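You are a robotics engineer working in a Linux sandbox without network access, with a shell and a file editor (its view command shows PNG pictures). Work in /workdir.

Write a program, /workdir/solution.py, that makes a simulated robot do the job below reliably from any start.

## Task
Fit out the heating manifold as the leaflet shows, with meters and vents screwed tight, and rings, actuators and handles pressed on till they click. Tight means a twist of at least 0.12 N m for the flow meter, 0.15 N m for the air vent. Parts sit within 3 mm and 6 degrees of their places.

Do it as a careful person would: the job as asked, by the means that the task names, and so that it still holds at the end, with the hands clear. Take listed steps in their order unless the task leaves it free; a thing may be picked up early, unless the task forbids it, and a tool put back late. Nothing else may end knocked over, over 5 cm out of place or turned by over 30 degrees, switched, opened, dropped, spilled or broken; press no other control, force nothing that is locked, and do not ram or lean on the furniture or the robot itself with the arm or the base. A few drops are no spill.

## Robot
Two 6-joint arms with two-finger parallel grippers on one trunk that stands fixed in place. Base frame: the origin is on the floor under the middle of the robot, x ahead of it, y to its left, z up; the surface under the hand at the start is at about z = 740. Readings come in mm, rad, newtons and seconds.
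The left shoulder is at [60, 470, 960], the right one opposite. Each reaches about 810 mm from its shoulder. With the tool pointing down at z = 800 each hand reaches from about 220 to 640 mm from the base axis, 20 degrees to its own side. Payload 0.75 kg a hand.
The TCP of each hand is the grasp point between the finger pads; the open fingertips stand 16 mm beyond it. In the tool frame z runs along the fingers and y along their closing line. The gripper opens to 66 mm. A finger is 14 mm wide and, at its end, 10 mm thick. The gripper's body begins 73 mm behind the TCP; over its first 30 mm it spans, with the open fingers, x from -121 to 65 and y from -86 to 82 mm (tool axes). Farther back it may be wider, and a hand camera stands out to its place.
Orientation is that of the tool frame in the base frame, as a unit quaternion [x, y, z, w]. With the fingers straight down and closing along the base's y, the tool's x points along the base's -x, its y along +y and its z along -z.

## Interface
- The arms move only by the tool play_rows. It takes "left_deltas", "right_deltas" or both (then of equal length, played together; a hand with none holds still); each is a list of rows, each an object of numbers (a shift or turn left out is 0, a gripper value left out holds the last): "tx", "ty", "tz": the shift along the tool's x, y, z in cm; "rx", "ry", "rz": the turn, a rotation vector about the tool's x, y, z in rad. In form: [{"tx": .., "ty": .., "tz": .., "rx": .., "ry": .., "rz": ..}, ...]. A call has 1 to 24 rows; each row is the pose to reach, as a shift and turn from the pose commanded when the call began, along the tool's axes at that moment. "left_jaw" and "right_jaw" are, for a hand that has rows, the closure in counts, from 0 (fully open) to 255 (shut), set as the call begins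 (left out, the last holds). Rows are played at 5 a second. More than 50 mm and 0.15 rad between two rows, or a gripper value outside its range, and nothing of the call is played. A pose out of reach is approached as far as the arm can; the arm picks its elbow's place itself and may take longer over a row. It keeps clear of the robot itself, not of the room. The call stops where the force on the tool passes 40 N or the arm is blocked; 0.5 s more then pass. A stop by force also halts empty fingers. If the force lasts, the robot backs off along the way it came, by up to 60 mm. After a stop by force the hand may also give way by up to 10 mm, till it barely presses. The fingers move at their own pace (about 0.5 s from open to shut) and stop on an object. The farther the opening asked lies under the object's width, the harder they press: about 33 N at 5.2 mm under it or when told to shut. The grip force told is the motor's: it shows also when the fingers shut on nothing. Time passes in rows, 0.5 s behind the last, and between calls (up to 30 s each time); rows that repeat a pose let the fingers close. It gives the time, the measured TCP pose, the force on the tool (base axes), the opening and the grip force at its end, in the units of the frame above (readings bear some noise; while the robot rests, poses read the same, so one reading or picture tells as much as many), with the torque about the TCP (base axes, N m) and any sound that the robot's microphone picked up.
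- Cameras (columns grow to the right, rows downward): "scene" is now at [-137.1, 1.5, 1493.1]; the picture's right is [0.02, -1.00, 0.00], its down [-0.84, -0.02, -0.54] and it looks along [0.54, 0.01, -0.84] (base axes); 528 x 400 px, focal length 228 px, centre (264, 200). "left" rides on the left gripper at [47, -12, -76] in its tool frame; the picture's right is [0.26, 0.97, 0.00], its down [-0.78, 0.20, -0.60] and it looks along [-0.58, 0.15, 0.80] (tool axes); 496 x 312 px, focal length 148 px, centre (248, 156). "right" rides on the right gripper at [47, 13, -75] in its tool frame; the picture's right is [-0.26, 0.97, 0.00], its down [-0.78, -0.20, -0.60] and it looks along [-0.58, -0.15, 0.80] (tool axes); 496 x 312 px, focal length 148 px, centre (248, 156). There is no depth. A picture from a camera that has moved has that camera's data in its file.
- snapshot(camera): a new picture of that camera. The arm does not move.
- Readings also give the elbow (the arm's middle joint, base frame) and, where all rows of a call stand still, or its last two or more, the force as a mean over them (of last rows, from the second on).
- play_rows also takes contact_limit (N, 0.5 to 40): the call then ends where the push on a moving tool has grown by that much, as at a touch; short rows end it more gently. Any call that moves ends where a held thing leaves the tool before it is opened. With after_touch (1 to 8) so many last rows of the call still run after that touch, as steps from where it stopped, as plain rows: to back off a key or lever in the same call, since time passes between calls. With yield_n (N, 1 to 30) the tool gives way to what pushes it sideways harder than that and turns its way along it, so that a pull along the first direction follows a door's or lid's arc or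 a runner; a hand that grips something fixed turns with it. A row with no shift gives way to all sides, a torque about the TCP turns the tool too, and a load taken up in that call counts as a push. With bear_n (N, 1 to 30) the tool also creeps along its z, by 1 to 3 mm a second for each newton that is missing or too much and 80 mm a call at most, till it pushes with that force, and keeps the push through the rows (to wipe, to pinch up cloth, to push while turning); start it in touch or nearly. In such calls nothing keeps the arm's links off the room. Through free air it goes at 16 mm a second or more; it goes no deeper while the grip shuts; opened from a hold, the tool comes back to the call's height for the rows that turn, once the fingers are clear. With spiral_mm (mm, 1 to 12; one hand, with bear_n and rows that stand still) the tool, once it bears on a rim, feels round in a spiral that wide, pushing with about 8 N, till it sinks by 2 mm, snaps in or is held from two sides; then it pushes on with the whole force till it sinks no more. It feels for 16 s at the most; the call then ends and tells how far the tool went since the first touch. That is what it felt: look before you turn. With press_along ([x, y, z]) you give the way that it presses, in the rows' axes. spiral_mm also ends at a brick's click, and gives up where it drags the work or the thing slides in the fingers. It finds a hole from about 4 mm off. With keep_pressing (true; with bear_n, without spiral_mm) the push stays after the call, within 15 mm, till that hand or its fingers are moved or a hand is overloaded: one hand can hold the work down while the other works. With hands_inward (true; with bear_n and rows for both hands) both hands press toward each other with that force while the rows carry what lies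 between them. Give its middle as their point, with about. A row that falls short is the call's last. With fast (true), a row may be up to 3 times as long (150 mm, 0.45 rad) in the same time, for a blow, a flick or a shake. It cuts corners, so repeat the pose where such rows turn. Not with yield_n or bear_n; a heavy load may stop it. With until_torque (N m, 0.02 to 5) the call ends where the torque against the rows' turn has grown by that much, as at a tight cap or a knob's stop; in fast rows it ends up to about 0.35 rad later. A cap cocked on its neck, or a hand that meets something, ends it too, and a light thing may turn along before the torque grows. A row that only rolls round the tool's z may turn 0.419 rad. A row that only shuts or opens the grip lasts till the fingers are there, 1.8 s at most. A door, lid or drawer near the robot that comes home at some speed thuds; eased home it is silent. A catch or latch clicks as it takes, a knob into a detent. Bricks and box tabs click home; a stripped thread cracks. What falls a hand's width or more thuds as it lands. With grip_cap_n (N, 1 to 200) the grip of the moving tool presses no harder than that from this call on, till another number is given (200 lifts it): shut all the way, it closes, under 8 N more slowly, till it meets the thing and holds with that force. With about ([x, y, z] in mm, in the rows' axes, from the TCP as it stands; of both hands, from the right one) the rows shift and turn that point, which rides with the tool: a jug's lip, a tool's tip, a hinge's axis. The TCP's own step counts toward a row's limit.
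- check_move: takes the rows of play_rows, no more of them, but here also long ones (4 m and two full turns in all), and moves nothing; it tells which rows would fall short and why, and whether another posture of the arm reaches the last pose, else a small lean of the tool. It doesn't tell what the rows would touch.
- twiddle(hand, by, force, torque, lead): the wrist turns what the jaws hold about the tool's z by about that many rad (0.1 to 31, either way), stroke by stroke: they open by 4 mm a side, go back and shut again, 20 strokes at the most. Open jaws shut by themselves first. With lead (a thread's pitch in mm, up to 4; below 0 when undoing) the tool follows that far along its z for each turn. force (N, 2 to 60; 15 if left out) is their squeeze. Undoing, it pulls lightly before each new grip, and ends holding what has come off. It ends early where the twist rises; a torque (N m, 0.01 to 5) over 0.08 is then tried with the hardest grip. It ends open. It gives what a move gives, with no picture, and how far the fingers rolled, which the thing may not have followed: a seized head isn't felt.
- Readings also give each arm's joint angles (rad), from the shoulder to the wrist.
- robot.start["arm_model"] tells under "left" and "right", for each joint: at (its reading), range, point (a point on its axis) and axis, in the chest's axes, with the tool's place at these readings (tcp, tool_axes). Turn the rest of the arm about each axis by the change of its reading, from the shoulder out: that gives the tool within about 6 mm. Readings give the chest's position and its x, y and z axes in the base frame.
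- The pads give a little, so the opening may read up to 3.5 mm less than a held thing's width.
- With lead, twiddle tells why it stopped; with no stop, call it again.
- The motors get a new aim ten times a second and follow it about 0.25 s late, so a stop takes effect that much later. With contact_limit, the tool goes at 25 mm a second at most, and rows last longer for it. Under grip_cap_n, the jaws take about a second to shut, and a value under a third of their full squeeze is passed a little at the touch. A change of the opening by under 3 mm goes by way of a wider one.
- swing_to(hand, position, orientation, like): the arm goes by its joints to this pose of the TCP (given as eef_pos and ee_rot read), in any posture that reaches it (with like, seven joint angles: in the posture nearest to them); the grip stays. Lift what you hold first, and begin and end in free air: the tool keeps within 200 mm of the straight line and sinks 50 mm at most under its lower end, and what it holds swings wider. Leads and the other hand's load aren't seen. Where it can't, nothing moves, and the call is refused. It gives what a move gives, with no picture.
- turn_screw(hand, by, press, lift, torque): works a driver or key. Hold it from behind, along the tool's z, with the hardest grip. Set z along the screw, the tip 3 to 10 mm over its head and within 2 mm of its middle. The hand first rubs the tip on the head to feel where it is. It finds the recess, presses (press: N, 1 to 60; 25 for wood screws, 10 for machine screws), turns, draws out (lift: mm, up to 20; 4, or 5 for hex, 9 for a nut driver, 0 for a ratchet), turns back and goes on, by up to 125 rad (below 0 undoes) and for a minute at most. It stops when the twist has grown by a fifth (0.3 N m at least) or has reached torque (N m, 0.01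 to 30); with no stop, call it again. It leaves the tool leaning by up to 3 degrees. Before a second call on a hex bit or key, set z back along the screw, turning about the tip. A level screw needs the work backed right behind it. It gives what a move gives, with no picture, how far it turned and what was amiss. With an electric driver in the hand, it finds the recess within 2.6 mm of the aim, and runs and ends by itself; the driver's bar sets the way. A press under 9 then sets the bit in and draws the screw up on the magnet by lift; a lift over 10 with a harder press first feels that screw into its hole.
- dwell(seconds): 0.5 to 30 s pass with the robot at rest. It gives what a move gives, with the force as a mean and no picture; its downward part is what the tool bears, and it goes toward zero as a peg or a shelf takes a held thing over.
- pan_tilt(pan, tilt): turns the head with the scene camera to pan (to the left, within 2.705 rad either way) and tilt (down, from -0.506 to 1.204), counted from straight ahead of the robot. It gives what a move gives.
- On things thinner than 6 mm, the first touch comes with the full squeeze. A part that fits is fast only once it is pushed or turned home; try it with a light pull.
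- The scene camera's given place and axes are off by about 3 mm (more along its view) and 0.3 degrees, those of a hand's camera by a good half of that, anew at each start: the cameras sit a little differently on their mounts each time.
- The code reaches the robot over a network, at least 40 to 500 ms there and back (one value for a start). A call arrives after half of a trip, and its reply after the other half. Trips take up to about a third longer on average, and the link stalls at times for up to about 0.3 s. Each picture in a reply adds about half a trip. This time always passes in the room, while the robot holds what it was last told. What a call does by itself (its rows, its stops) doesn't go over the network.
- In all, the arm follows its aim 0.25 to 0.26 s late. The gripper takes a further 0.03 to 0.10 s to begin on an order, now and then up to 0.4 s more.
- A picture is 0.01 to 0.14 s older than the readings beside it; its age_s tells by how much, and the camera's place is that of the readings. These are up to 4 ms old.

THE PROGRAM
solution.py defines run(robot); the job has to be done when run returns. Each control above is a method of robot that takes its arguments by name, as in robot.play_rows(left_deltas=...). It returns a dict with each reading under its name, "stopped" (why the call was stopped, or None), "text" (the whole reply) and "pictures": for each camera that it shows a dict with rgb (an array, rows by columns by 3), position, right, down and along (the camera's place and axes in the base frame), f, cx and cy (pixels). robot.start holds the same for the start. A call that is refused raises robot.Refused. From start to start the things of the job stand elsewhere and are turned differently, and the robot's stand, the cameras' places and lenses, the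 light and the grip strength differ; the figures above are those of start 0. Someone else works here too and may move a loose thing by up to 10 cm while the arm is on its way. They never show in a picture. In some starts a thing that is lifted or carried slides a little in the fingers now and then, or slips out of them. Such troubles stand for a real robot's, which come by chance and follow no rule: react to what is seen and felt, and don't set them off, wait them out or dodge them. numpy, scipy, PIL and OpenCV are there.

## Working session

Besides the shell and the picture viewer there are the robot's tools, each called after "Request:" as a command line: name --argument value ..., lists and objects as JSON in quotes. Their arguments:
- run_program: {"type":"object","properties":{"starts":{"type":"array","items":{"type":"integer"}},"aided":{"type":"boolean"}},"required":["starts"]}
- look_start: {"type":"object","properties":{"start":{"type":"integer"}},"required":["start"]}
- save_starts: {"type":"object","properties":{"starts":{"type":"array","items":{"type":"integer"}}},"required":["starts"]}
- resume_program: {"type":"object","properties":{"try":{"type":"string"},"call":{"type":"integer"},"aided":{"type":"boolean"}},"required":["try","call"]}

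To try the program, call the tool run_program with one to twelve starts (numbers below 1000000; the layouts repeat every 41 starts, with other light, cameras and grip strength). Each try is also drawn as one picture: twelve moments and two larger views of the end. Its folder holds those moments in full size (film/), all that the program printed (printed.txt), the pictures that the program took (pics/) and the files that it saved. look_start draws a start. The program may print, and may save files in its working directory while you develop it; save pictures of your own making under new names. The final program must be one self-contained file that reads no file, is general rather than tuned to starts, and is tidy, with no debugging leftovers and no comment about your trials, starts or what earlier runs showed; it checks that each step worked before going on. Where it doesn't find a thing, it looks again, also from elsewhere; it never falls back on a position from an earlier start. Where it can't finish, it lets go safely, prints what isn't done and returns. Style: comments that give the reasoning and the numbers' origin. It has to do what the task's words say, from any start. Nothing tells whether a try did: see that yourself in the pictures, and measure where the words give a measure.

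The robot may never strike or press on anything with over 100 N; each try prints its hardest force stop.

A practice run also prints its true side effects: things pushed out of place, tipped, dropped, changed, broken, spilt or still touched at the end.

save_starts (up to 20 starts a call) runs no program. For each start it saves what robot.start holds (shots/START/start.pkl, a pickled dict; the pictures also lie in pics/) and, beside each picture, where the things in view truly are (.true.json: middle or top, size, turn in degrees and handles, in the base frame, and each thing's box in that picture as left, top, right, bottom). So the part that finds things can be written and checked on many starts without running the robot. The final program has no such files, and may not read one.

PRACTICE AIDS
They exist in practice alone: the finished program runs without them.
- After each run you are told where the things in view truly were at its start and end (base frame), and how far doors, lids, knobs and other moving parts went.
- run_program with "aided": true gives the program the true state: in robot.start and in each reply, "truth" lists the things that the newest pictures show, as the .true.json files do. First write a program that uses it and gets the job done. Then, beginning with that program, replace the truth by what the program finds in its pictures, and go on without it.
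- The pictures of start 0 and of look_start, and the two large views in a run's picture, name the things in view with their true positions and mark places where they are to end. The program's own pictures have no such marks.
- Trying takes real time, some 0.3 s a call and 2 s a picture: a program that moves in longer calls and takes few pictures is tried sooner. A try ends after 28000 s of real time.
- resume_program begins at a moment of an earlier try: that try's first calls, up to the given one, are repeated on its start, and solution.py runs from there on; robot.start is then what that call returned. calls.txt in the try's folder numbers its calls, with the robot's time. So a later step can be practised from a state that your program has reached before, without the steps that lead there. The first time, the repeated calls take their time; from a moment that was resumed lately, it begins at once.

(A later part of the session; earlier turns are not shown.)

```bash
cd /workdir; cat src/a_base.py src/b_arm.py
```

```text
import base64
import itertools
import zlib

import cv2
import numpy as np
from scipy.optimize import least_squares
from scipy.spatial.transform import Rotation

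# Lengths are in mm, angles in rad, forces in N, all in the base frame.
TABLE_Z = 740.0
EX, EY, EZ = np.eye(3)
DEG = np.pi / 180


class Trouble(Exception):
    """A step did not work out; whoever catches this looks again and tries anew."""


def note(*words):
    """Reports progress."""
    print(*words)


# ---------------------------------------------------------------- geometry

def unit(v):
    v = np.asarray(v, float)
    return v / np.maximum(np.linalg.norm(v, axis=-1, keepdims=True), 1e-12)


def norm(v):
    return np.linalg.norm(v, axis=-1)


def turn(rotvec):
    """Rotation matrices from rotation vectors."""
    return Rotation.from_rotvec(rotvec).as_matrix()


def rotvec(matrix):
    return Rotation.from_matrix(matrix).as_rotvec()


def angle(a, b):
    """The angle between two directions."""
    return np.arctan2(norm(np.cross(a, b)), np.sum(np.multiply(a, b), -1))


def swing(a, b):
    """The least rotation that takes direction a to direction b."""
    axis = np.cross(a, b)
    return turn(unit(axis if norm(axis) > 1e-9 else square_to(a)) * angle(a, b))


def square_to(a):
    """Some direction at right angles to a."""
    return unit(np.cross(a, EX if abs(a[0]) < 0.7 else EY))


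def heading(azimuth):
    return np.stack([np.cos(azimuth), np.sin(azimuth), np.zeros_like(azimuth)], -1)


def pose(position=0.0, rotation=np.eye(3)):
    """4 x 4 poses from positions and rotation matrices; either may be a stack."""
    position, rotation = np.asarray(position, float), np.asarray(rotation)
    t = np.zeros(np.broadcast_shapes(position.shape[:-1], rotation.shape[:-2]) + (4, 4))
    t[..., :3, :3], t[..., :3, 3], t[..., 3, 3] = rotation, position, 1
    return t


def inverse(t):
    back = np.swapaxes(t[..., :3, :3], -1, -2)
    return pose(-(back @ t[..., :3, 3:])[..., 0], back)


def apply(t, points):
    return np.asarray(points) @ np.swapaxes(t[..., :3, :3], -1, -2) + t[..., None, :3, 3]


def shifted(t, shift):
    return pose(t[..., :3, 3] + shift, t[..., :3, :3])


def tool_pose(position, along, closing):
    """The pose of a tool whose fingers point along one direction and close along the other."""
    z, y = np.broadcast_arrays(unit(along), closing)
    x = unit(np.cross(y, z))
    return pose(position, np.stack([x, np.cross(z, x), z], -1))


def pointing_down(position, yaw=0.0, lean=(0.0, 0.0)):
    """Fingers down, the hand's camera looking toward yaw; lean tips the fingers toward x and y."""
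    t = tool_pose(position, -EZ, heading(yaw + np.pi / 2))
    return pose(position, turn([lean[1], -lean[0], 0]) @ t[:3, :3])


def between(a, b, fractions):
    """Poses on the straight way from pose a to pose b."""
    s = np.asarray(fractions, float)[:, None]
    return pose(a[:3, 3] + s * (b[:3, 3] - a[:3, 3]),
                a[:3, :3] @ turn(s * rotvec(a[:3, :3].T @ b[:3, :3])))


def apart(a, b):
    """Distance and angle between poses."""
    trace = np.sum(a[..., :3, :3] * b[..., :3, :3], (-1, -2))
    return norm(a[..., :3, 3] - b[..., :3, 3]), np.arccos(np.clip((trace - 1) / 2, -1, 1))
from a_base import *  # DEV

# ---------------------------------------------------------------- the arms

# Link lengths, read off robot.start["arm_model"].
UPPER_ARM = np.array([60.0, 0.0, 300.0])
FOREARM = 300.0
WRIST_TO_TCP = 199.7
MOVING_JOINTS = [0, 1, 3, 4, 5, 6]     # the third of the seven readings is always 0
JOINT_LOW = np.array([-2.9, -1.7, 0.30, -2.9, -1.75, -2.95])
JOINT_HIGH = np.array([2.9, 1.19, 3.0, 2.9, 2.15, 2.95])

# Measured with free moves all over the table: a joint ends SAG rad per N m of gravity torque past
# its command, and STICTION rad short of it in the direction in which it last moved.
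SAG = np.array([0.0, 3.2, 2.5, 15.0, 12.0, 0.0]) * 1e-3
STICTION = np.array([3.3, 12.0, 8.0, 3.0, 2.0, 6.0]) * 1e-3

FULL_OPENING = 66.0
FINGER_TIP = 16.0                      # along the tool's z
PALM = -73.0

# Spread of an arm's unknowns from start to start: joint zeros (rad), tilt of its foot (rad),
# shift of its foot (mm), shift (mm) and turn (rad) of its camera on the mount.
CALIBRATION_SPREAD = np.array([0.02] * 3 + [0.035] * 3 + [0.01] * 2 + [1.5] * 3 + [1.5] * 3 + [0.004] * 3)


def finger_half_width(z):
    """A finger at the tool's z: 14 wide and 10 thick at its tip, and growing toward its root."""
    return np.minimum(7 + 0.36 * (FINGER_TIP - z), 29)


def finger_thickness(z):
    return np.clip(3 + 0.45 * (FINGER_TIP - z), 10, 28)


def spin(axis, angles):
    """Rotation matrices about the y axis (1) or the z axis (2)."""
    c, s = np.cos(angles), np.sin(angles)
    i, j = (2, 0) if axis == 1 else (0, 1)
    r = np.zeros(np.shape(angles) + (3, 3))
    r[..., axis, axis], r[..., i, i], r[..., j, j], r[..., j, i], r[..., i, j] = 1, c, c, s, -s
    return r


class Kinematics:
    """One arm's geometry: as the robot reckons it ("nominal") and as it truly is."""

    def __init__(self, side, shoulder, mount):
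        self.sign = 1.0 if side == "right" else -1.0     # the left arm's roll joints are mirrored
        self.shoulder = np.asarray(shoulder, float)
        self.mount = mount                               # the camera's given pose in the tool frame
        self.calibrate(np.zeros(len(CALIBRATION_SPREAD)))

    def calibrate(self, unknowns):
        self.unknowns = unknowns
        self.zeros = unknowns[:6]
        tilt = turn([*unknowns[6:8], 0])
        self.foot = pose(self.shoulder + unknowns[8:11] - tilt @ self.shoulder, tilt)
        self.true_mount = pose(self.mount[:3, 3] + unknowns[11:14], turn(unknowns[14:17]) @ self.mount[:3, :3])

    def links(self, q):
        """Nominal elbow, wrist and tool pose."""
        q = np.asarray(q)
        upper = spin(2, self.sign * q[..., 0]) @ spin(1, q[..., 1])
        elbow = self.shoulder + upper @ UPPER_ARM
        fore = upper @ spin(1, q[..., 2])
        wrist = elbow + FOREARM * fore[..., 2]
        tool = fore @ spin(2, self.sign * q[..., 3]) @ spin(1, q[..., 4]) @ spin(2, self.sign * q[..., 5])
        return elbow, wrist, pose(wrist + WRIST_TO_TCP * tool[..., 2], tool)

    def nominal(self, q):
        return self.links(q)[2]

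    def nominal_joints(self, t):
        """Joint angles (elbow up, wrist bent down) for nominal poses; NaN out of reach."""
        w = t[..., :3, 3] - WRIST_TO_TCP * t[..., :3, 2] - self.shoulder
        upper, crook = norm(UPPER_ARM), np.arctan2(UPPER_ARM[0], UPPER_ARM[2])
        cosine = (np.sum(w * w, -1) - upper ** 2 - FOREARM ** 2) / (2 * upper * FOREARM)
        bend = np.arccos(np.where(np.abs(cosine) <= 1, cosine, np.nan))
        waist = np.arctan2(w[..., 1], w[..., 0])
        shoulder = (np.arctan2(norm(w[..., :2]), w[..., 2]) - crook
                    - np.arctan2(FOREARM * np.sin(bend), upper + FOREARM * np.cos(bend)))
        m = np.swapaxes(spin(2, waist) @ spin(1, shoulder + bend + crook), -1, -2) @ t[..., :3, :3]
        return np.stack([self.sign * waist, shoulder, bend + crook,
                         self.sign * np.arctan2(m[..., 1, 2], m[..., 0, 2]),
                         np.arccos(np.clip(m[..., 2, 2], -1, 1)),
                         self.sign * np.arctan2(m[..., 2, 1], -m[..., 2, 0])], -1)

    def true(self, q):
        """Where the tool truly is at these readings."""
        return self.foot @ self.nominal(q + self.zeros)

    def joints(self, t):
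        """The readings at which the tool truly has these poses."""
        return self.nominal_joints(inverse(self.foot) @ t) - self.zeros

    def reaches(self, t):
        """Whether poses lie in the joints' ranges, away from the wrist's straight (singular) posture."""
        q = self.joints(t)
        return np.all((q >= JOINT_LOW) & (q <= JOINT_HIGH), -1) & (q[..., 4] > 0.25)

    def camera(self, q):
        """Where the hand's camera truly is at these readings."""
        return self.true(q) @ self.true_mount

    def sharpen(self, q, t, angle_spread=6e-4):
        """Joint readings are coarse (steps of 1.5 mrad); the nominal pose t read with them (to 0.1 mm) refines them."""
        poses = self.nominal(q + np.vstack([np.zeros(6), 1e-5 * np.eye(6)]))
        misses = np.hstack([(poses[:, :3, 3] - t[:3, 3]) / 0.1, rotvec(poses[:, :3, :3] @ t[:3, :3].T) / angle_spread])
        slope = (misses[1:] - misses[0]) / 1e-5
        return q - np.linalg.solve(slope @ slope.T + np.eye(6) / 6e-4 ** 2, slope @ misses[0])

    def sag(self, q):
        """How far gravity pulls the joints past their commands (link masses of about 0.8, 0.5, 0.9 kg)."""
        elbow, wrist, tool = self.links(q)
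        hand = wrist + 80 * tool[..., :3, 2]
        upper, fore = self.shoulder + 0.7 * (elbow - self.shoulder), elbow + 0.43 * (wrist - elbow)
        pitch = heading(self.sign * np.asarray(q)[..., 0] + np.pi / 2)
        roll = unit(wrist - elbow)

        def torque(axis, pivot, *masses):
            return sum(np.sum(np.cross(at - pivot, -9.81e-3 * kg * EZ) * axis, -1) for kg, at in masses)

        shoulder = torque(pitch, self.shoulder, (0.8, upper), (0.5, fore), (0.9, hand))
        return SAG * np.stack([0 * shoulder, shoulder, torque(pitch, elbow, (0.5, fore), (0.9, hand)),
                               torque(self.sign * roll, wrist, (0.9, hand)),
                               torque(unit(np.cross(roll, tool[..., :3, 2])), wrist, (0.9, hand)), 0 * shoulder], -1)


def given_camera(picture):
    axes = np.array([picture["right"], picture["down"], picture["along"]]).T
    return pose(picture["position"], Rotation.from_matrix(axes).as_matrix())


def given_tool(reply, side):
    return pose(reply[side + "_eef_pos"], Rotation.from_quat(reply[side + "_ee_rot"]).as_matrix())


class View:
    """A hand camera's picture with the readings that place it."""

    def __init__(self, arm, picture):
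        self.arm, self.opening, self.load = arm, arm.opening, arm.load
        self.rgb = np.asarray(picture["rgb"])
        self.f = picture["f"]
        self.centre = np.array([picture["cx"], picture["cy"]]) - 0.5     # pixel centres lie at whole numbers
        self.q = arm.sharpen(arm.q, given_camera(picture) @ inverse(arm.mount), 1e-4)
        self.place()

    def place(self):
        self.camera = self.arm.camera(self.q)
        self.tool = self.arm.true(self.q)
        self.eye = self.camera[:3, 3]

    def project(self, points):
        """Pixels and depths of points."""
        local = (np.asarray(points) - self.eye) @ self.camera[:3, :3]
        depth = local[..., 2]
        return local[..., :2] / np.maximum(depth, 1e-3)[..., None] * self.f + self.centre, depth

    def rays(self, pixels):
        xy = (np.asarray(pixels) - self.centre) / self.f
        return unit(np.concatenate([xy, np.ones_like(xy[..., :1])], -1) @ self.camera[:3, :3].T)

    def shows(self, point, within):
        pixel, depth = self.project(point)
        return depth > 0 and norm(point - self.eye) < within and np.all(np.abs(pixel - self.centre) < self.centre - 5)

    def hides(self, point):
        """Whether a finger, or what the fingers hold, is in front of a point."""
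        sight = apply(inverse(self.tool), self.eye + np.arange(20, 150, 5)[:, None] * unit(point - self.eye))
        x, y, z = np.abs(sight[:, 0]), np.abs(sight[:, 1]) - self.opening / 2, sight[:, 2]
        if np.any((z < FINGER_TIP + 3) & (x < finger_half_width(z) + 3) & (y > -3) & (y < finger_thickness(z) + 3)):
            return True
        return self.load is not None and self.load.kind.contains(apply(inverse(self.load.pose), sight), 3).any()


class Arm(Kinematics):
    """Moves one arm to true poses, making up for its sag and friction."""

    def __init__(self, robot, side):
        chest = np.array(robot.start["chest position"]).round()
        super().__init__(side, chest + robot.start["arm_model"][side]["point"][1],
                         inverse(given_tool(robot.start, side)) @ given_camera(robot.start["pictures"][side]))
        self.robot, self.side = robot, side
        self.jaw, self.load, self.clicked = 0, None, False
        self.read(robot.start)
        self.forget_command()

    def read(self, reply):
        self.reply = reply
        self.listen(reply)
        self.opening = reply[self.side + "_width"]
        self.force = np.array(reply[self.side + "_ft_force"])
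        self.moment = np.array(reply[self.side + "_moment"])
        self.q = self.sharpen(np.array(reply[self.side + "_joint angles"])[MOVING_JOINTS], given_tool(reply, self.side))
        return reply

    def listen(self, reply):
        self.clicked |= any(sound in reply["text"].partition("heard")[2] for sound in ("snap", "click"))

    @property
    def tool(self):
        return self.true(self.q)

    def forget_command(self):
        """After a stop the command is unknown; take the one that would hold the arm where it is."""
        self.command = self.q - self.sag(self.q)
        self.command_known = False

    def look(self):
        reply = self.robot.snapshot(camera=self.side)
        self.listen(reply)
        return View(self, reply["pictures"][self.side])

    def restate_command(self):
        """Rows count from the last command, so an unknown one is first replaced by the only absolute order there is."""
        if self.command_known:
            return
        t = self.nominal(self.command)
        self.read(self.robot.swing_to(hand=self.side, position=t[:3, 3].tolist(),
                                      orientation=Rotation.from_matrix(t[:3, :3]).as_quat().tolist(),
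                                      like=np.insert(self.command, 2, 0).tolist()))
        self.command_known = not self.reply["stopped"]

    def rows(self, commands, pace=0.13, **options):
        """Plays joint commands, in rows of at most 45 mm and pace rad; returns why it was stopped, or None."""
        commands = np.vstack([self.command, commands])
        distances, rotations = apart(self.nominal(commands[:-1]), self.nominal(commands[1:]))
        counts = np.maximum(distances / 45, rotations / pace).astype(int) + 1
        commands = np.vstack([np.linspace(a, b, count + 1)[1:] for a, b, count in zip(commands, commands[1:], counts)])
        per_call = min(24, int(3 / pace))     # a call's whole turn stays under half a turn
        for first in range(0, len(commands), per_call):
            batch = commands[first:first + per_call]
            rows = [dict(zip(("tx", "ty", "tz", "rx", "ry", "rz"), (*(t[:3, 3] / 10).tolist(), *rotvec(t[:3, :3]).tolist())))
                    for t in inverse(self.nominal(self.command)) @ self.nominal(batch)]
            self.read(self.robot.play_rows(**{self.side + "_deltas": rows, self.side + "_jaw": self.jaw}, **options))
            self.command = batch[-1]
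            if self.reply["stopped"] or "bear_n" in options:
                self.forget_command()
                break
        return self.reply["stopped"]

    def follow(self, path, **options):
        """Takes the joints through a path of readings; returns why it was stopped, or None."""
        self.restate_command()
        path = np.asarray(path)
        lead = STICTION * np.tanh(np.diff(np.vstack([self.q, path]), axis=0) / 0.001)
        commands = path - self.sag(path) + lead
        # The arm creeps on for most of a second; the last command is held, so that readings and pictures show it at rest.
        return self.rows(np.vstack([commands, commands[-1], commands[-1]]), **options)

    def line(self, goal, step=25.0):
        """Joint readings on the straight way to a pose, at most step mm and 0.1 rad apart."""
        distance, rotation = apart(self.tool, goal)
        count = max(1, int(np.ceil(max(distance / step, rotation / 0.1))))
        path = self.joints(between(self.tool, goal, np.arange(1, count + 1) / count))
        if not np.all(np.abs(np.diff(np.vstack([self.q, path]), axis=0)) < 0.6):
            raise Trouble("a pose is out of reach")
        return path

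    def move(self, goal, step=25.0, **options):
        return self.follow(self.line(goal, step), **options)

    def settle(self, goal, along, tolerance=0.6):
        """Nudges the sticking joints until the tool is this close to a line through the goal."""
        q, last = self.line(goal)[-1], np.zeros(6)
        self.restate_command()
        for _ in range(5):
            miss = self.tool[:3, 3] - goal[:3, 3]
            if norm(np.cross(miss, along)) < tolerance and abs(miss @ along) < 1.2 and apart(self.tool, goal)[1] < 0.012:
                return
            if norm(self.force) > 17:      # more than friction explains: it bears on something
                return
            # A joint that has to start or turn back needs a lead for its friction; one that fell short just some more.
            short = np.where(np.abs(q - self.q) > 0.0012, q - self.q, 0)
            aim = np.where((short * last > 0) | (short == 0), self.command + 0.7 * short,
                           q - self.sag(q) + 0.9 * STICTION * np.sign(short))
            last = short
            if self.rows([aim] * 3):
                raise Trouble("a nudge was stopped: %s" % self.reply["stopped"])

    def roll(self, by, pace, **options):
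        """Turns the tool about its z and leaves the other joints' commands alone; returns how far it went."""
        self.restate_command()
        before = self.q[5]
        self.rows(self.command + by * self.sign * np.eye(6)[5], pace, **options)
        return (self.q[5] - before) * self.sign

    def stay(self, count=1, **options):
        return self.rows(np.tile(self.command, (count, 1)), **options)

    def aim_jaws(self, opening):
        """Sets the opening that the fingers take during the next rows."""
        self.jaw = int(round(np.clip(255 * (1 - opening / FULL_OPENING), 0, 255)))

    def grip(self, opening):
        self.aim_jaws(opening)
        self.stay()
```

```bash
cd /workdir; cat src/d_kit.py src/e_net.py
```

```text
from c_calib import *  # DEV

# ---------------------------------------------------------------- the kit's shapes
#
# All sizes were measured in the hand cameras' pictures. A solid is the 32 corners of a prism.

def post(radius, low, high, at=(0.0, 0.0)):
    """An upright cylinder."""
    rim = radius * heading(np.arange(16) * np.pi / 8) + [*at, 0]
    return np.vstack([rim + low * EZ, rim + high * EZ])


def block(xs, ys, zs):
    """A box between two x, two y and two z."""
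    return np.tile([[x, y, z] for x in xs for y in ys for z in zs], (4, 1)).astype(float)


class Kind:
    """A kind of loose part. Its frame sits at its middle, z from foot to top, y along a handle's wings.

    stack: its sections as (radius, from, to), measured from the foot; for a handle, half its
    thickness and half its span take the radius' place.
    holds: heights above the foot at which the fingers may take it, the best first.
    rests: tilts (degrees) at which it stays on a table, each with how little use that is for fitting it.
    """

    def __init__(self, index, name, stack, holds, rests):
        self.index, self.name, self.holds, self.rests = index, name, holds, rests
        self.winged = len(stack[0]) == 4
        self.length = max(section[-1] for section in stack)
        self.stack = np.array(stack, float)
        self.stack[:, -2:] -= self.length / 2
        self.solids = np.array([block((-s[0], s[0]), (-s[1], s[1]), s[2:]) if self.winged else post(*s)
                                for s in self.stack])
        self.points = np.unique(self.solids.reshape(-1, 3), axis=0)
        self.radius = norm(self.points[:, :2]).max()
        steps = 2 if self.winged else 36
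        self.symmetries = pose(np.zeros(3), turn(np.arange(steps)[:, None] * 2 * np.pi / steps * EZ))

    def lowest(self, rotation):
        """How far its lowest point lies under its middle."""
        return -(rotation[..., 2, :] @ self.points.T).min(-1)

    def contains(self, points, margin):
        """Which points, given in its frame, lie in it or within a margin of it."""
        x, y, z = np.asarray(points).T
        return np.any([(np.maximum(abs(x) - s[0], abs(y) - s[1]) if self.winged else np.hypot(x, y) - s[0]) < margin
                       for s in self.stack] & (z > self.stack[:, -2:-1] - margin) & (z < self.stack[:, -1:] + margin), 0)


HANDLE_STACK = [(6.5, 7.5, 0, 17), (4, 26, 7, 21)]
METER = Kind(0, "flow meter", [(9.5, 0, 13.5), (13, 13.5, 21), (9.75, 21, 36), (7, 36, 72)], (48, 56, 66, 30, 17, 3), {0: 0, 95: 2})
RING = Kind(1, "lock ring", [(14.5, 0, 13)], (6.5, 9), {0: 0})
INSERT = Kind(2, "valve insert", [(9.3, 0, 13.5), (11.4, 13.5, 23), (5, 23, 31)], (17, 20), {0: 0, 81: 2})
ACTUATOR = Kind(3, "actuator", [(19.5, 0, 52.5)], (36, 24), {0: 0, 90: 2, 180: 4})
VENT = Kind(4, "air vent", [(7.75, 0, 12.5), (11, 12.5, 21), (15.2, 21, 59), (4.25, 59, 67)], (40, 52, 27), {0: 0.3, 87: 2})
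THERMOMETER = Kind(5, "thermometer", [(4.25, 0, 21.5), (19, 21.5, 34)], (27, 30, 9), {0: 0.8, 56: 0.8, 90: 2, 180: 4})
BLUE_HANDLE = Kind(6, "blue handle", HANDLE_STACK, (12, 8, 16), {0: 0, 90: 2, 180: 4})
RED_HANDLE = Kind(7, "red handle", HANDLE_STACK, (12, 8, 16), {0: 0, 90: 2, 180: 4})
CAP = Kind(8, "inlet cap", [(19, 0, 20)], (10, 13), {0: 0, 90: 0.5, 180: 4})
KINDS = [METER, RING, INSERT, ACTUATOR, VENT, THERMOMETER, BLUE_HANDLE, RED_HANDLE, CAP]

# What else the nets know, numbered on from the kinds: the tops of the manifold's ports, wells and
# stems, its two ends, the board's sleeves, small packs, and a foot corner of a standing leaflet.
PORT, WELL, STEM, INLET, PLUG, SLEEVE, PACK, CORNER = range(9, 17)
CLASSES = 17

# The manifold's frame lies on the table under the middle ports. x runs along the bars, away from
# the inlets; the blue bar lies at y = -48 and z = 60, the red one at y = 48 and z = 80.
BLUE_BAR, RED_BAR = BARS = np.array([[0, -48.0, 60], [0, 48.0, 80]])
LOOPS = (50, 0, -50)

# Each bar's features as (class, place along the bar, top above its axis, radius).
BAR_FEATURES = ([(PORT, x, 34, 14.5) for x in LOOPS] + [(PORT, 100, 34, 12), (WELL, -100, 42, 9),
                (STEM, -153, 41, 4), (INLET, -194, 0, 0), (PLUG, 127, 0, 0)])
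MANIFOLD_MARKS = [(mark, bar + [x, 0, top]) for bar in BARS for mark, x, top, _ in BAR_FEATURES]
MANIFOLD_SOLIDS = np.array(
    [post(radius, 0, bar[2] + top, (x, bar[1])) for bar in BARS for _, x, top, radius in BAR_FEATURES if radius]
    + [post(9, 0, bar[2] + 32, (-153, bar[1])) for bar in BARS]
    + [block(xs, bar[1] + np.array([-r, r]), (0, bar[2] + r)) for bar in BARS
       for xs, r in (((-194, -177), 16.5), ((-177, 130), 21))]
    + [block((x - 14, x + 14), (-96, 96), (0, 7)) for x in (-85, 85)])

# The kit's board has its frame on the table under its middle. Sleeves as (x, y, radius, top).
BOARD_HALF = np.array([132.5, 170.0])
BOARD_HEIGHT = 14.0
SLEEVES = ([(x, y, 13.5, 30) for x in (36, -32) for y in (134, 76.5, 19)]
           + [(104, y, 12, 30) for y in (-76, -139.5)] + [(36, y, 8.5, 37) for y in (-55, -129)])
BOARD_MARKS = [(SLEEVE, pose([x, y, top])) for x, y, _, top in SLEEVES]
BOARD_SOLIDS = np.array([block(*np.outer(BOARD_HALF, [-1, 1]), (0, BOARD_HEIGHT))]
                        + [post(radius, 0, top, (x, y)) for x, y, radius, top in SLEEVES])

# A leaflet is a tent card, 420 wide, 193 deep and 265 high: here a stair that encloses it, with x
# along its foot from a corner and y toward its back.
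LEAFLET_SOLIDS = np.array([block((-5, 425), (96.5 * z / 265 - 14, 200), (0, z + 8)) for z in np.linspace(20, 265, 13)])


class Seat:
    """A part's place on the manifold.

    middle: where the part's middle ends up. entry: the length over which it slides in a close fit.
    guide: the length before that over which it passes loosely over something.
    thread: the last part of the entry, which is covered by screwing. torque: what counts as tight.
    """

    def __init__(self, kind, bar, along, height, entry, guide=0.0, clicks=False, thread=0.0, torque=0.0):
        self.kind, self.entry, self.guide = kind, entry, guide
        self.clicks, self.thread, self.torque = clicks, thread, torque
        self.name = "%s on the %s bar at %d" % (kind.name, "red" if bar[1] > 0 else "blue", along)
        self.middle = bar + [along, 0, height]
        # Caps point out of the inlets; the others stand upright, handles in line with their bar.
        self.local = pose(self.middle, turn(-np.pi / 2 * EY if kind is CAP else np.pi / 2 * EZ))
        self.filled = False      # a part sits here
        self.done = False        # ... and is known to be home, clicked in or screwed tight
        self.turned = 0.0        # how far it has been screwed in


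def leaflet_steps():
    """The seats in the leaflet's order."""
    return ([Seat(METER, RED_BAR, x, 56, 14, thread=5, torque=0.12) for x in LOOPS]
            + [Seat(RING, RED_BAR, x, 48, 14.5, guide=36, clicks=True) for x in LOOPS]
            + [Seat(INSERT, BLUE_BAR, x, 36, 13.5) for x in LOOPS]
            + [Seat(ACTUATOR, BLUE_BAR, x, 52, 9, guide=17, clicks=True) for x in LOOPS]
            + [Seat(VENT, bar, 100, 54, 13.5, thread=4, torque=0.15) for bar in BARS[::-1]]
            + [Seat(THERMOMETER, bar, -100, 38, 21) for bar in BARS[::-1]]
            + [Seat(kind, bar, -153, 41, 10.5, clicks=True) for kind, bar in zip((BLUE_HANDLE, RED_HANDLE), BARS)]
            + [Seat(CAP, bar, -187.5, 0, 16.5) for bar in BARS[::-1]])
from d_kit import *  # DEV

# ---------------------------------------------------------------- finding things in a picture
#
# Two small convolutional nets, trained on pictures of the kit, do the seeing: the finder proposes
# where things are, and the refiner corrects a guessed pose from a cut-out around it.

class Net:
    """A layer (weights, biases) folds square cells into one; (weights, biases, weights) is a residual block."""

    def __init__(self, layers):
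        self.layers = layers

    def __call__(self, pictures, conditions):
        x = pictures.astype(np.float32) * np.float32(4 / 255) - np.float32(1.8)
        for weights, biases, *back in self.layers:
            count, rows, columns, depth = x.shape
            side = round((len(weights) / depth) ** 0.5)
            if back:
                padded = np.pad(x, ((0, 0), (side // 2,) * 2, (side // 2,) * 2, (0, 0)))
                cells = np.lib.stride_tricks.sliding_window_view(padded, (side, side), (1, 2)).transpose(0, 1, 2, 4, 5, 3)
            else:
                cells = x.reshape(count, rows // side, side, columns // side, side, depth).swapaxes(2, 3)
            y = (cells.reshape(-1, len(weights)) @ weights).reshape(*cells.shape[:3], -1)
            y += (conditions.astype(np.float32) @ biases)[:, None, None]
            x = x + (np.maximum(y, 0).reshape(-1, y.shape[3]) @ back[0]).reshape(x.shape) if back else y
        return x


def chart_rays(points, distance):
    """Rays (in the chart's axes) through points of a stereographic chart, given in pixels from its middle.

    This projection keeps shapes, so a part looks alike anywhere in the wide picture; things at
    the given distance get one pixel a millimetre.
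    """
    p = points / (2 * distance)
    stretch = 1 + p[..., :1] ** 2 + p[..., 1:] ** 2
    return np.concatenate([2 * p, 2 - stretch], -1) / stretch


def chart(view, axes, distance, points):
    """The picture redrawn at these points of a chart about the ray axes[:, 2]."""
    rays = chart_rays(points, np.float32(distance)) @ (axes.T @ view.camera[:3, :3]).astype(np.float32)
    source = rays[..., :2] / np.maximum(rays[..., 2:], 0.05) * np.float32(view.f) + view.centre.astype(np.float32)
    return cv2.remap(view.rgb, source, None, cv2.INTER_LINEAR)


def pixel_grid(corner, size):
    return np.dstack(np.meshgrid(*(np.arange(n, dtype=np.float32) + np.float32(c) for c, n in zip(corner, size))))


def is_winged(mark):
    return (mark == BLUE_HANDLE.index) | (mark == RED_HANDLE.index)


class Sighting:
    """A pose of a thing of class mark. weight and axis_weight are the inverse covariances of middle and axis."""

    def __init__(self, mark, middle, axis=EZ, wing=EY, spread=10.0, axis_spread=1.0):
        self.mark, self.middle, self.axis, self.wing = mark, middle, axis, wing
        self.weight, self.axis_weight = np.eye(3) / spread ** 2, np.eye(3) / axis_spread ** 2
        self.seen = 0.0          # how sure the refiner is that the thing is there
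        self.blur = 0.0          # how unsure it is of the pose, for choosing between two readings


class Eyes:
    # Pixels a millimetre in the refiner's cut-out, so that each class about fills it.
    ZOOM = np.array([0.76, 1.6, 1.5, 0.88, 0.8, 1.15, 1.02, 1.02, 1.25, 1.3, 1.5, 1.5, 1.0, 1.0, 1.3, 0.6, 0.7])
    CUT_OUT = pixel_grid((-31.5, -31.5), (64, 64))

    def __init__(self):
        self.finder, self.refiner = map(Net, unpack_nets())

    def propose(self, view):
        """Rough poses of whatever the picture shows within 55 degrees of straight down."""
        axes, distance = np.diag([1.0, -1.0, -1.0]), 1.1 * (view.eye[2] - TABLE_Z - 35)
        rays = view.rays(pixel_grid((0, 0), np.array(view.rgb.shape[1::-1]) // 8 + 1) * 8).reshape(-1, 3) @ axes
        rays = rays[rays[:, 2] > np.cos(55 * DEG)]
        if len(rays) < 100:
            return []
        points = 2 * distance * rays[:, :2] / (1 + rays[:, 2:])
        points = pixel_grid(points.min(0), (np.ptp(points, axis=0) // 8 + 2) * 8)
        out = self.finder(chart(view, axes, distance, points)[None], np.ones((1, 1)))[0]
        # For each cell of 8 x 8 pixels and each class: evidence, shift, scale, axis, doubled wing angle.
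        out = out.reshape(*out.shape[:2], CLASSES, 9)
        evidence = np.ascontiguousarray(out[..., 0])
        found = []
        for row, column, mark in np.argwhere((evidence > -1.5) & (evidence == cv2.dilate(evidence, np.ones((3, 3))))):
            o = out[row, column, mark].astype(float)
            ray = chart_rays(points[8 * row, 8 * column] + 3.5 + 8 * o[1:3], distance)
            local, half = axes @ swing(EZ, ray), np.arctan2(o[8], o[7]) / 2
            wing, sight = local @ heading(half), axes @ ray
            found.append(Sighting(mark, view.eye + sight * distance * 2 / (1 + ray[2]) * np.exp(-o[3] / 5),
                                  unit(local @ o[4:7]), unit(wing - sight * wing[2] / sight[2])))
        return found

    def refine(self, view, guesses, rounds=2):
        """Corrected sightings, one for each guess."""
        for _ in range(rounds):
            guesses = [better for first in range(0, len(guesses), 8) for better in self.correct(view, guesses[first:first + 8])]
        return guesses

    def correct(self, view, guesses):
        """One round. Each cut-out is turned so that the guessed axis points up, and is also read mirrored."""
        pictures, conditions, charts = [], [], []
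        for guess in guesses:
            ray, distance, mark = unit(guess.middle - view.eye), norm(guess.middle - view.eye), guess.mark
            axis = -guess.axis if mark == RING.index and guess.axis @ ray > 0 else guess.axis
            down = unit((np.cross(ray, guess.wing) if is_winged(mark) else ray * (axis @ ray) - axis) + 1e-6 * square_to(ray))
            down = -down if down @ axis > 0 else down
            axes = np.column_stack([np.cross(down, ray), down, ray])
            picture = chart(view, axes, distance * self.ZOOM[mark], self.CUT_OUT)
            a, w = axis @ axes, guess.wing @ axes * is_winged(mark)
            w = -w if w[0] < 0 else w
            for mirror in (1, -1):
                condition = np.zeros(3 * CLASSES + 4)
                condition[mark:3 * CLASSES:CLASSES] = 1, a[1], a[2]
                condition[-4:] = mirror * a[0], w[0], mirror * w[2], 100 / distance - 0.6
                pictures.append(picture[:, ::mirror])
                conditions.append(condition)
            charts.append((axes, distance, a, w))
        out = self.refiner(np.array(pictures), np.array(conditions)).reshape(len(guesses), 2, -1).astype(float)
        # Outputs: evidence, shift (in 4 pixels), log range (in 1/12), change of axis and of wing
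        # (in 1/4), and the log spreads of shift, range, axis across the ray and axis along it.
        out[:, 1, [1, 4, 8, 9]] *= -1
        better = []
        for guess, (axes, distance, a, w), o in zip(guesses, charts, out.mean(1)):
            zoom, mark = self.ZOOM[guess.mark], guess.mark
            distance_now = distance * np.exp(np.clip(o[3] / 12, -0.3, 0.3))
            s = Sighting(mark, view.eye + axes @ chart_rays(4 * o[1:3], distance * zoom) * distance_now, guess.axis)
            if not PORT <= mark <= PACK:
                s.axis = unit(axes @ (a + o[4:7] / 4))
            if is_winged(mark):
                s.wing = unit(axes @ (w + o[7:10] / 4))
            # The calibration leaves 0.3 mm and 0.15 degrees, on top of what the net expects of itself.
            spread = np.exp(np.clip(o[10:] - 1.5, -5, 2))
            across = np.hypot(3 * spread[0] / zoom, 0.3 + 0.0025 * distance)
            s.weight = axes / np.array([across, across, distance * np.hypot(spread[1] / 9, 0.012)]) ** 2 @ axes.T
            s.axis_weight = axes / np.hypot(spread[[2, 2, 3]] / 4, 0.02) ** 2 @ axes.T
            s.seen, s.blur = 1 / (1 + np.exp(-np.clip(o[0], -20, 20))), o[10:].sum()
            better.append(s)
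        return better


def unpack_nets():  # DEV
    import pickle, os  # DEV
    return [pickle.load(open('/workdir/ml/' + n, 'rb')) for n in os.environ.get('NETS', 'D.pkl,F.pkl').split(',')]  # DEV
```

```bash
cd /workdir; cat src/f_scene.py src/c_calib.py
```

```text
from e_net import *  # DEV

# ---------------------------------------------------------------- what is where

def misfit(difference, weight):
    """Squared length of a difference, in spreads."""
    return difference @ weight @ difference


def loosened(weight, spread):
    return np.linalg.inv(np.linalg.inv(weight) + spread ** 2 * np.eye(3))


def robust_mean(values, weights, start):
    """The weighted mean of vectors near start, and its weight; those some spreads off count little."""
    mean = start
    for _ in range(4):
        shares = [weight / (1 + misfit(value - mean, weight) / 8) for value, weight in zip(values, weights)]
        mean = np.linalg.solve(sum(shares), sum(share @ value for share, value in zip(shares, values)))
    return mean, sum(shares)


class Thing(Sighting):
    """Something that has been sighted, with its pose from all its sightings."""

    def __init__(self, sighting, scene):
        super().__init__(sighting.mark, sighting.middle, sighting.axis, sighting.wing)
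        self.kind = KINDS[self.mark] if self.mark < PORT else None
        self.scene, self.sightings, self.belief = scene, [], 0.0
        self.add(sighting)

    def add(self, sighting):
        self.sightings = sorted(self.sightings, key=lambda s: -np.trace(s.weight))[:11] + [sighting]
        self.belief = min(self.belief + sighting.seen, 4.0)
        self.middle, self.weight = robust_mean([s.middle for s in self.sightings], [s.weight for s in self.sightings], self.middle)
        self.fuse_axes()
        if self.kind:
            self.rest()

    def fuse_axes(self):
        """One picture may show a part end for end, so this starts from the axis that most agree with."""
        def agreeing(axis, other):
            return -axis if self.kind is RING and axis @ other < 0 else axis

        def support(candidate):
            return sum(np.trace(s.axis_weight) ** 0.5 * np.exp(-(angle(agreeing(s.axis, candidate.axis), candidate.axis) / 0.35) ** 2)
                       for s in self.sightings)

        best = max(self.sightings, key=support)
        axis, self.axis_weight = robust_mean([agreeing(s.axis, best.axis) for s in self.sightings],
                                             [s.axis_weight for s in self.sightings], best.axis)
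        self.axis = agreeing(unit(axis), EZ)
        if is_winged(self.mark):
            self.wing = np.linalg.eigh(sum(np.trace(s.weight) * np.outer(s.wing, s.wing) for s in self.sightings))[1][:, 2]

    def rest(self):
        """Sharpens the pose by what holds the part up: a picture tells height less well than the flat table does."""
        tilt = angle(self.axis, EZ) / DEG
        floors, level = self.scene.floors_at(self.middle, self.kind.radius + 2)
        # Only these tilts are stable on level ground; in a sleeve or at an edge others are, too.
        nearest = min([0, 180] + list(self.kind.rests), key=lambda rest: abs(rest - tilt))
        if abs(nearest - tilt) < (12 if level else 4):
            self.axis = unit(self.axis * [1, 1, 0] + 1e-9 * EX) * np.sin(nearest * DEG) + EZ * np.cos(nearest * DEG)
        if is_winged(self.mark) and abs(self.wing[2]) < 0.12:
            self.wing = unit(self.wing * [1, 1, 0])
        covariance = np.linalg.inv(self.weight)
        gap = min((floor + self.kind.lowest(self.pose[:3, :3]) - self.middle[2] for floor in floors), key=abs)
        variance = covariance[2, 2] + (0.5 if level else 1.0) ** 2
        if abs(gap) < 1.5 + 2.5 * variance ** 0.5:
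            self.middle = self.middle + covariance[2] * gap / variance
            self.weight = self.weight + np.outer(EZ, EZ) / (variance - covariance[2, 2])

    @property
    def pose(self):
        """A round part's y is taken level, as fingers can best close on it that way."""
        return tool_pose(self.middle, self.axis, self.wing if is_winged(self.mark) else np.cross(EZ, self.axis) + 1e-6 * EY)

    def doubt(self, spread=2.0, axis_spread=0.1):
        """Boils the sightings down to one loose one, so that the next pictures decide."""
        self.sightings = [Sighting(self.mark, self.middle, self.axis, self.wing, spread, axis_spread)]
        self.weight = self.sightings[0].weight


class Fixture:
    """The manifold or the board: a known pattern of marks, standing on the table at some x, y and yaw."""

    def __init__(self):
        self.state, self.weight = None, None
        self.agreeing = 0      # marks that the last picture showed in their places
        self.missed = 0        # marks looked for in vain since it was last seen well

    @property
    def pose(self):
        return pose([*self.state[:2], TABLE_Z], turn(self.state[2] * EZ))

    def find(self, things, marks, least):
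        """Tries every yaw with every thing as every mark of its class; keeps the pose that explains the most."""
        pairs = [(thing, local[:3, 3]) for thing in things for mark, local in marks
                 if thing.mark == mark and abs(thing.middle[2] - TABLE_Z - local[2, 3]) < 10]
        if len(pairs) < least:
            return False
        seen, local = np.array([t.middle[:2] for t, _ in pairs]), np.array([local for _, local in pairs])
        worth = np.array([min(thing.belief, 3) for thing, _ in pairs])
        best = (0,)
        for yaw in np.arange(0, 360, 1.5) * DEG:
            origins = seen - (local @ turn(yaw * EZ).T)[:, :2]
            distances = norm(origins[:, None] - origins)
            scores = np.exp(-(distances / 5) ** 2) @ worth
            if scores.max() > best[0]:
                best = scores.max(), [*origins[scores.argmax()], yaw], distances[scores.argmax()] < 7
        if np.sum(best[2]) < least:
            return False
        self.state, self.weight, self.missed = np.array(best[1]), np.diag([0.01, 0.01, 100.0]), 0
        self.update([pair for pair, agrees in zip(pairs, best[2]) if agrees])
        return True

    def update(self, pairs):
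        """Takes in (sighting, where that lies in the fixture's frame) pairs; returns how many agree."""
        before, weight, agreeing = self.state, self.weight, 0
        for _ in range(5):
            weight, pull, agreeing = self.weight.copy(), self.weight @ (before - self.state), 0
            for sighting, local in pairs:
                lever = self.pose[:3, :3] @ local
                miss = sighting.middle - self.pose[:3, 3] - lever
                slope = np.column_stack([EX, EY, np.cross(EZ, lever)])
                off = misfit(miss, sighting.weight)
                share = slope.T @ sighting.weight / (1 + off / 6)
                weight, pull, agreeing = weight + share @ slope, pull + share @ miss, agreeing + (off < 20)
            self.state = self.state + np.linalg.solve(weight, pull)
        self.weight = weight
        return agreeing

    def doubt(self, spread):
        """It may have shifted by this much, and turned by as much at 150 mm from its middle."""
        self.weight = np.linalg.inv(np.linalg.inv(self.weight) + np.diag([spread, spread, spread / 150]) ** 2)


class Scene:
    """Keeps track of the manifold, the board, the loose parts and whatever else is in the way."""

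    def __init__(self):
        self.eyes, self.seats = Eyes(), leaflet_steps()
        self.manifold, self.board = Fixture(), Fixture()
        self.things = []
        self.table_edge = 0.0      # x of the table's near edge
        self.located = False       # whether the manifold and the board have been found

    @property
    def lost(self):
        """Whether a few pictures in a row have failed to show the manifold or the board where it was."""
        return max(self.manifold.missed, self.board.missed) > 24

    def parts(self, kind=None):
        """The loose parts, the surest first."""
        return sorted((t for t in self.things if t.kind and kind in (None, t.kind)), key=lambda t: -t.belief)

    def forget(self, thing):
        self.things = [t for t in self.things if t is not thing]

    def expect(self, kind, placed):
        """Notes a part that has just been set down."""
        sighting = Sighting(kind.index, placed[:3, 3], placed[:3, 2], placed[:3, 1], 2.0, 0.1)
        sighting.seen = 2.0
        self.things.append(Thing(sighting, self))

    def seat_pose(self, seat):
        return self.manifold.pose @ seat.local

    def seat_around(self, thing):
        """The open seat that a loose part has got into or onto, if any."""
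        for seat in self.seats:
            x, y, out = apply(inverse(self.seat_pose(seat)), [thing.middle])[0]
            if seat.kind is thing.kind and not seat.filled and np.hypot(x, y) < 12 and -6 < out < seat.entry + seat.guide + 3:
                return seat
        return None

    def floors_at(self, point, radius):
        """The heights on which a part at this point may rest, and whether the ground there is level and bare."""
        if not self.located:
            return (TABLE_Z, TABLE_Z + BOARD_HEIGHT), False
        local = apply(inverse(self.board.pose), [point])[0]
        outside = np.max(np.abs(local[:2]) - BOARD_HALF)
        floors = [TABLE_Z] * int(outside > -radius) + [TABLE_Z + BOARD_HEIGHT] * int(outside < 4)
        by_sleeve = any(np.hypot(local[0] - x, local[1] - y) < r + radius for x, y, r, _ in SLEEVES)
        return floors, len(floors) == 1 and not by_sleeve

    def in_work_area(self, points):
        """The kit's own stretch of the table: from 75 mm past the manifold to 230 mm past the board."""
        return ((apply(inverse(self.manifold.pose), points)[..., 0] < 205)
                & np.all(apply(inverse(self.board.pose), points)[..., :2] < [330, 400], -1))

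    def plausible(self, sighting):
        """Whether a sighting can be what it is taken for, rather than a print on the leaflet or a fitted part."""
        height = sighting.middle[2] - TABLE_Z
        if sighting.seen < 0.5 or not -25 < height < 215:
            return False
        if not self.located or sighting.mark >= PORT:
            return True
        local = apply(inverse(self.manifold.pose), [sighting.middle])[0]
        on_manifold = abs(local[0] + 40) < 185 and abs(local[1]) < 80
        if any(seat.filled and norm(local - seat.middle) < (22 if seat.kind.index == sighting.mark else 12) for seat in self.seats):
            return False
        return self.in_work_area([sighting.middle])[0] and (height < 75 or on_manifold)

    def manifold_marks(self):
        """The marks that are not covered, and the fitted parts that show well, as (class, pose in the manifold's frame)."""
        filled = [seat for seat in self.seats if seat.filled]
        marks = [(mark, pose(local, swing(EZ, EX) if mark in (INLET, PLUG) else np.eye(3))) for mark, local in MANIFOLD_MARKS
                 if all(norm((local - seat.middle)[:2]) > 10 for seat in filled)]
        return marks + [(seat.kind.index, seat.local) for seat in filled if seat.done and seat.kind not in (RING, INSERT)]

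    def observe(self, view, search=True):
        """Takes in a picture. Without search, only the manifold is looked at."""
        if self.located:
            self.follow(view, self.manifold, self.manifold_marks())
            if search:
                self.follow(view, self.board, BOARD_MARKS)
        if not search:
            return
        expected = [t for t in self.things if view.shows(t.middle, 420) and (t.kind or t.mark >= PACK or not self.located)]
        proposed = [p for p in self.eyes.propose(view) if not PORT <= p.mark <= SLEEVE or not self.located]
        for guess in proposed:
            if PORT <= guess.mark <= PACK:
                guess.axis = -EY if guess.mark in (INLET, PLUG) else EZ
        guesses = [s for s in self.eyes.refine(view, proposed + expected, 1) if s.seen > 0.1]
        sightings = []
        for s in sorted(self.eyes.refine(view, guesses, 2), key=lambda s: s.blur):
            ray = unit(s.middle - view.eye)
            held = view.load and norm(s.middle - (view.tool @ view.load.pose)[:3, 3]) < 35
            if self.plausible(s) and not held and not any(o.mark == s.mark and norm(np.cross(o.middle - s.middle, ray)) < 9 for o in sightings):
                sightings.append(s)
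        unseen = list(expected)
        for s in sightings:
            offs = [misfit(s.middle - t.middle, np.linalg.inv(np.linalg.inv(s.weight) + np.linalg.inv(t.weight) + 2 * np.eye(3)))
                    if t.mark == s.mark else np.inf for t in self.things]
            if offs and min(offs) < 20:
                thing = self.things[np.argmin(offs)]
                thing.add(s)
                unseen = [t for t in unseen if t is not thing]
            else:
                self.things.append(Thing(s, self))
        for thing in unseen:
            if not view.hides(thing.middle):
                # A close look from above counts most; from afar, other parts may be in the way.
                thing.belief -= np.interp(norm((thing.middle - view.eye) * [1.6, 1.6, 1]), [220, 480], [2.0, 0.3])
        self.tidy()

    def follow(self, view, fixture, marks):
        """Corrects a fixture's pose by those of its marks that the picture shows."""
        marks = [(mark, local, fixture.pose @ local) for mark, local in marks]
        marks = [m for m in marks if view.shows(m[2][:3, 3], 330) and not view.hides(m[2][:3, 3])]
        sightings = self.eyes.refine(view, [Sighting(mark, t[:3, 3], t[:3, 2], t[:3, 1]) for mark, _, t in marks])
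        fixture.doubt(0.3)
        fixture.agreeing = fixture.update([(s, m[1][:3, 3]) for s, m in zip(sightings, marks) if s.seen > 0.6])
        fixture.missed = 0 if fixture.agreeing >= max(2, 0.4 * len(marks)) else fixture.missed + len(marks)

    def tidy(self):
        """Drops what is no longer believed in, and the less certain of two parts in one place."""
        kept = []
        for thing in sorted(self.things, key=lambda t: -t.belief):
            if thing.belief > 0.2 and not any(norm(thing.middle - t.middle) < 10 and (t.mark == thing.mark or t.kind and thing.kind)
                                              for t in kept):
                kept.append(thing)
        self.things = kept

    def locate(self):
        """Finds the manifold and the board among the marks sighted so far."""
        self.located = self.manifold.find(self.things, self.manifold_marks(), 6) and self.board.find(self.things, BOARD_MARKS, 4)
        if self.located:
            for thing in self.things:
                thing.seen = 1.0
            self.things = [t for t in self.things if not PORT <= t.mark <= SLEEVE and self.plausible(t)]
            for thing in self.parts():
                thing.rest()
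        return self.located

    def leaflets(self):
        """The poses of the standing leaflets, each at a foot corner."""
        corners = [t for t in self.things if t.mark == CORNER and t.belief > 1.5 and abs(t.axis[1]) > 0.8]
        poses = []
        for corner in corners:
            # A corner tells the foot's direction to some degrees only; the other corner, 420 mm on, tells it well.
            feet = [t.middle - corner.middle for t in corners]
            foot = next((foot for foot in feet if abs(norm(foot) - 420) < 25 and foot @ corner.axis > 370),
                        corner.axis + np.sign(corner.axis[1]) * EY)
            along = unit(foot * [1, 1, 0])
            back = np.cross(EZ, along) * np.sign(np.cross(EZ, along)[0])
            poses.append(pose([*corner.middle[:2], TABLE_Z], np.column_stack([along, back, EZ])))
        if not any(self.in_work_area([corner.middle])[0] for corner in corners):
            # The kit's own was not made out: take it to stand right behind the manifold and the board.
            poses += [self.manifold.pose @ pose([x, 150, 0]) for x in (-470, -180)]
        return poses

    def solids(self, without=(), bare=None):
        """Everything that the hands must keep clear of, less some things and what the part on the seat bare will cover."""
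        stand = [block((0, 195), (-900, 900), (0, 840)), block((0, 130), (-250, 250), (0, 1600))]
        if not self.located:
            # Nothing is known: anything may stand as high as the manifold, bare or fitted, and a leaflet behind it.
            return np.concatenate([stand, [block((0, 900), (-900, 900), (0, TABLE_Z + 135 + 40 * self.seats[0].filled))],
                                   apply(pose([540, 900, TABLE_Z], turn(-np.pi / 2 * EZ)), LEAFLET_SOLIDS * [4.3, 1, 1])])
        manifold, board = self.manifold.pose, self.board.pose
        groups = [stand, apply(manifold, MANIFOLD_SOLIDS), apply(board, BOARD_SOLIDS),
                  # The neighbouring jobs on both sides.
                  apply(manifold, [block((205, 900), (-300, 500), (0, 130))]),
                  apply(board, [block((-300, 500), (400, 900), (0, 30)), block((225, 500), (400, 900), (0, 280))])]
        groups += [apply(self.seat_pose(seat), seat.kind.solids) for seat in self.seats if seat.filled]
        groups += [apply(leaflet, LEAFLET_SOLIDS) for leaflet in self.leaflets()]
        for thing in self.things:
            if thing.kind and thing not in without:
                groups.append(apply(thing.pose, thing.kind.solids))
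            elif thing.mark == PACK and thing.belief > 1.5:
                groups.append([post(43, 0, TABLE_Z + 20, thing.middle[:2])])
        solids = np.concatenate(groups)
        if bare is None:
            return solids
        cover = np.abs(apply(bare.local, bare.kind.points) - bare.middle).max(0)[:2] + 1
        return solids[np.any(np.abs(apply(inverse(manifold), solids) - bare.middle)[..., :2] > cover, (1, 2))]
from b_arm import *  # DEV

# ---------------------------------------------------------------- calibration on the table's cloth
#
# The readings are off by some mm and degrees, anew at each start. The cloth is flat and mottled, so
# two pictures of the same spot tell how far their cameras are off against each other. Some thousand
# such pairs fix each arm's joint zeros, foot and camera mount.

PLAN_CORNER = np.array([880.0, 700.0])     # far left corner of the plan view
PLAN_SHAPE = (480, 940)
PLAN_STEP = 1.5                            # mm a pixel
PATCH = 14                                 # half a patch's side, in plan pixels


def cloth_mask(rgb):
    """Pixels of the cloth, which stays green under any of the room's colour casts."""
    r, g, b = cv2.split(cv2.GaussianBlur(rgb.astype(np.float32), (0, 0), 0.8) + 1)
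    green = (g > 1.08 * r) & (g < 2.4 * r) & (g > 0.95 * b) & (g < 1.8 * b) & (g > 30) & (g < 250)
    return cv2.erode(green.astype(np.uint8), np.ones((5, 5))).astype(np.float32)


def plan_points(cells):
    """Table points at (row, column) cells of the plan view."""
    xy = PLAN_CORNER - PLAN_STEP * np.asarray(cells)
    return np.concatenate([xy, np.full_like(xy[..., :1], TABLE_Z)], -1)


def cloth_plan(view):
    """The cloth's mottle as seen from straight above, and where the picture shows it."""
    points = plan_points(np.moveaxis(np.indices(PLAN_SHAPE), 0, -1))
    mask = cloth_mask(view.rgb)
    light = np.log(view.rgb.sum(2, dtype=np.float32) + 3)
    plan = cv2.remap(np.dstack([light * mask, mask]), view.project(points)[0].astype(np.float32), None, cv2.INTER_CUBIC)
    # The mottle is 2 to 7 mm in size; shadows are coarser, the camera's grain is finer.
    fine, coarse = (cv2.GaussianBlur(plan, (0, 0), mm / PLAN_STEP) for mm in (2, 7))
    mottle = fine[..., 0] / np.maximum(fine[..., 1], 1e-3) - coarse[..., 0] / np.maximum(coarse[..., 1], 1e-3)
    seen = (plan[..., 1] > 0.95) & (norm(points[..., :2] - view.eye[:2]) < 1.6 * (view.eye[2] - TABLE_Z))
    return np.clip(mottle, -0.04, 0.04) * seen, cv2.blur(seen.astype(np.float32), (2 * PATCH + 1,) * 2)


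def cloth_matches(views, search):
    """Rows of (view, other view, pixel, other pixel) that show the same spot of cloth."""
    plans = [cloth_plan(view) for view in views]
    reach, found = PATCH + search, []
    for i, (mottle, cover) in enumerate(plans):
        for r, c in np.argwhere(cover[reach:-reach:20, reach:-reach:20] > 0.8) * 20 + reach:
            patch = mottle[r - PATCH:r + PATCH + 1, c - PATCH:c + PATCH + 1]
            others = [j % len(views) for j in range(i + 1, i + len(views)) if plans[j % len(views)][1][r, c] > 0.6]
            for j in others[::len(others) // 5 + 1]:
                score = cv2.matchTemplate(plans[j][0][r - reach:r + reach + 1, c - reach:c + reach + 1],
                                          patch, cv2.TM_CCORR_NORMED)
                _, best, _, (u, v) = cv2.minMaxLoc(score)
                if best > 0.55 and 0 < min(u, v) and max(u, v) < 2 * search:
                    cell = [r - search + v + peak_offset(score[v - 1:v + 2, u]),
                            c - search + u + peak_offset(score[v, u - 1:u + 2])]
                    found.append([i, j, *views[i].project(plan_points([r, c]))[0],
                                  *views[j].project(plan_points(cell))[0]])
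    return np.array(found).reshape(-1, 6)


def peak_offset(three):
    """Where a parabola through three samples has its top."""
    return (three[2] - three[0]) / max(2 * (2 * three[1] - three[0] - three[2]), 1e-6)


def calibrate(arms, views):
    """Fits the arms' unknowns to the pictures; returns the number of agreeing pairs and their median miss."""
    size = len(CALIBRATION_SPREAD)
    q = np.array([v.q for v in views])
    owner = np.array([arms.index(v.arm) for v in views])
    x = np.concatenate([arm.unknowns / CALIBRATION_SPREAD for arm in arms])
    for search, scales in ((32, (8.0, 2.0)), (8, (1.0,)), (4, (0.7,))):
        matches = cloth_matches(views, search)
        if len(matches) < 200:
            return 0, np.inf
        matches = matches[::len(matches) // 4000 + 1]
        index = matches[:, :2].astype(int)
        xy = (matches[:, 2:].reshape(-1, 2, 2) - views[0].centre) / np.array([v.f for v in views])[index][..., None]
        rays = np.concatenate([xy, np.ones_like(xy[..., :1])], -1)[..., None]

        def misses(x):
            cameras = np.empty((len(views), 4, 4))
            for k, arm in enumerate(arms):
                arm.calibrate(x[k * size:(k + 1) * size] * CALIBRATION_SPREAD)
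                cameras[owner == k] = arm.camera(q[owner == k])
            eye, ray = cameras[index, :3, 3], (cameras[index, :3, :3] @ rays)[..., 0]
            spot = eye[..., :2] + ray[..., :2] * (TABLE_Z - eye[..., 2:]) / ray[..., 2:]
            return spot[:, 0] - spot[:, 1]

        for scale in np.repeat(scales, 3):
            # Reweighting sheds false matches. Pairs share their pictures' errors, so they count for
            # about a tenth of what their number would say.
            weight = 0.3 / scale / np.sqrt(1 + (norm(misses(x)) / scale) ** 2)[:, None] ** 2
            x = least_squares(lambda x: np.concatenate([(misses(x) * weight).ravel(), x]), x, max_nfev=2).x
        miss = norm(misses(x))
        for view in views:
            view.place()
    return int(np.sum(miss < 2)), float(np.median(miss))


def cloth_edge(views):
    """The x at which the cloth, and so the table, begins."""
    points = plan_points(np.moveaxis(np.indices(PLAN_SHAPE), 0, -1)[:, 300:600:10])
    cloth = sum(cv2.remap(cloth_mask(view.rgb), view.project(points)[0].astype(np.float32), None, cv2.INTER_NEAREST)
                * (norm(points - view.eye) < 400) for view in views)
    covered = np.mean(cloth > 1, 1) > 0.4
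    return points[np.flatnonzero(covered)[-1], 0, 0] if covered.any() else points[-1, 0, 0]
```

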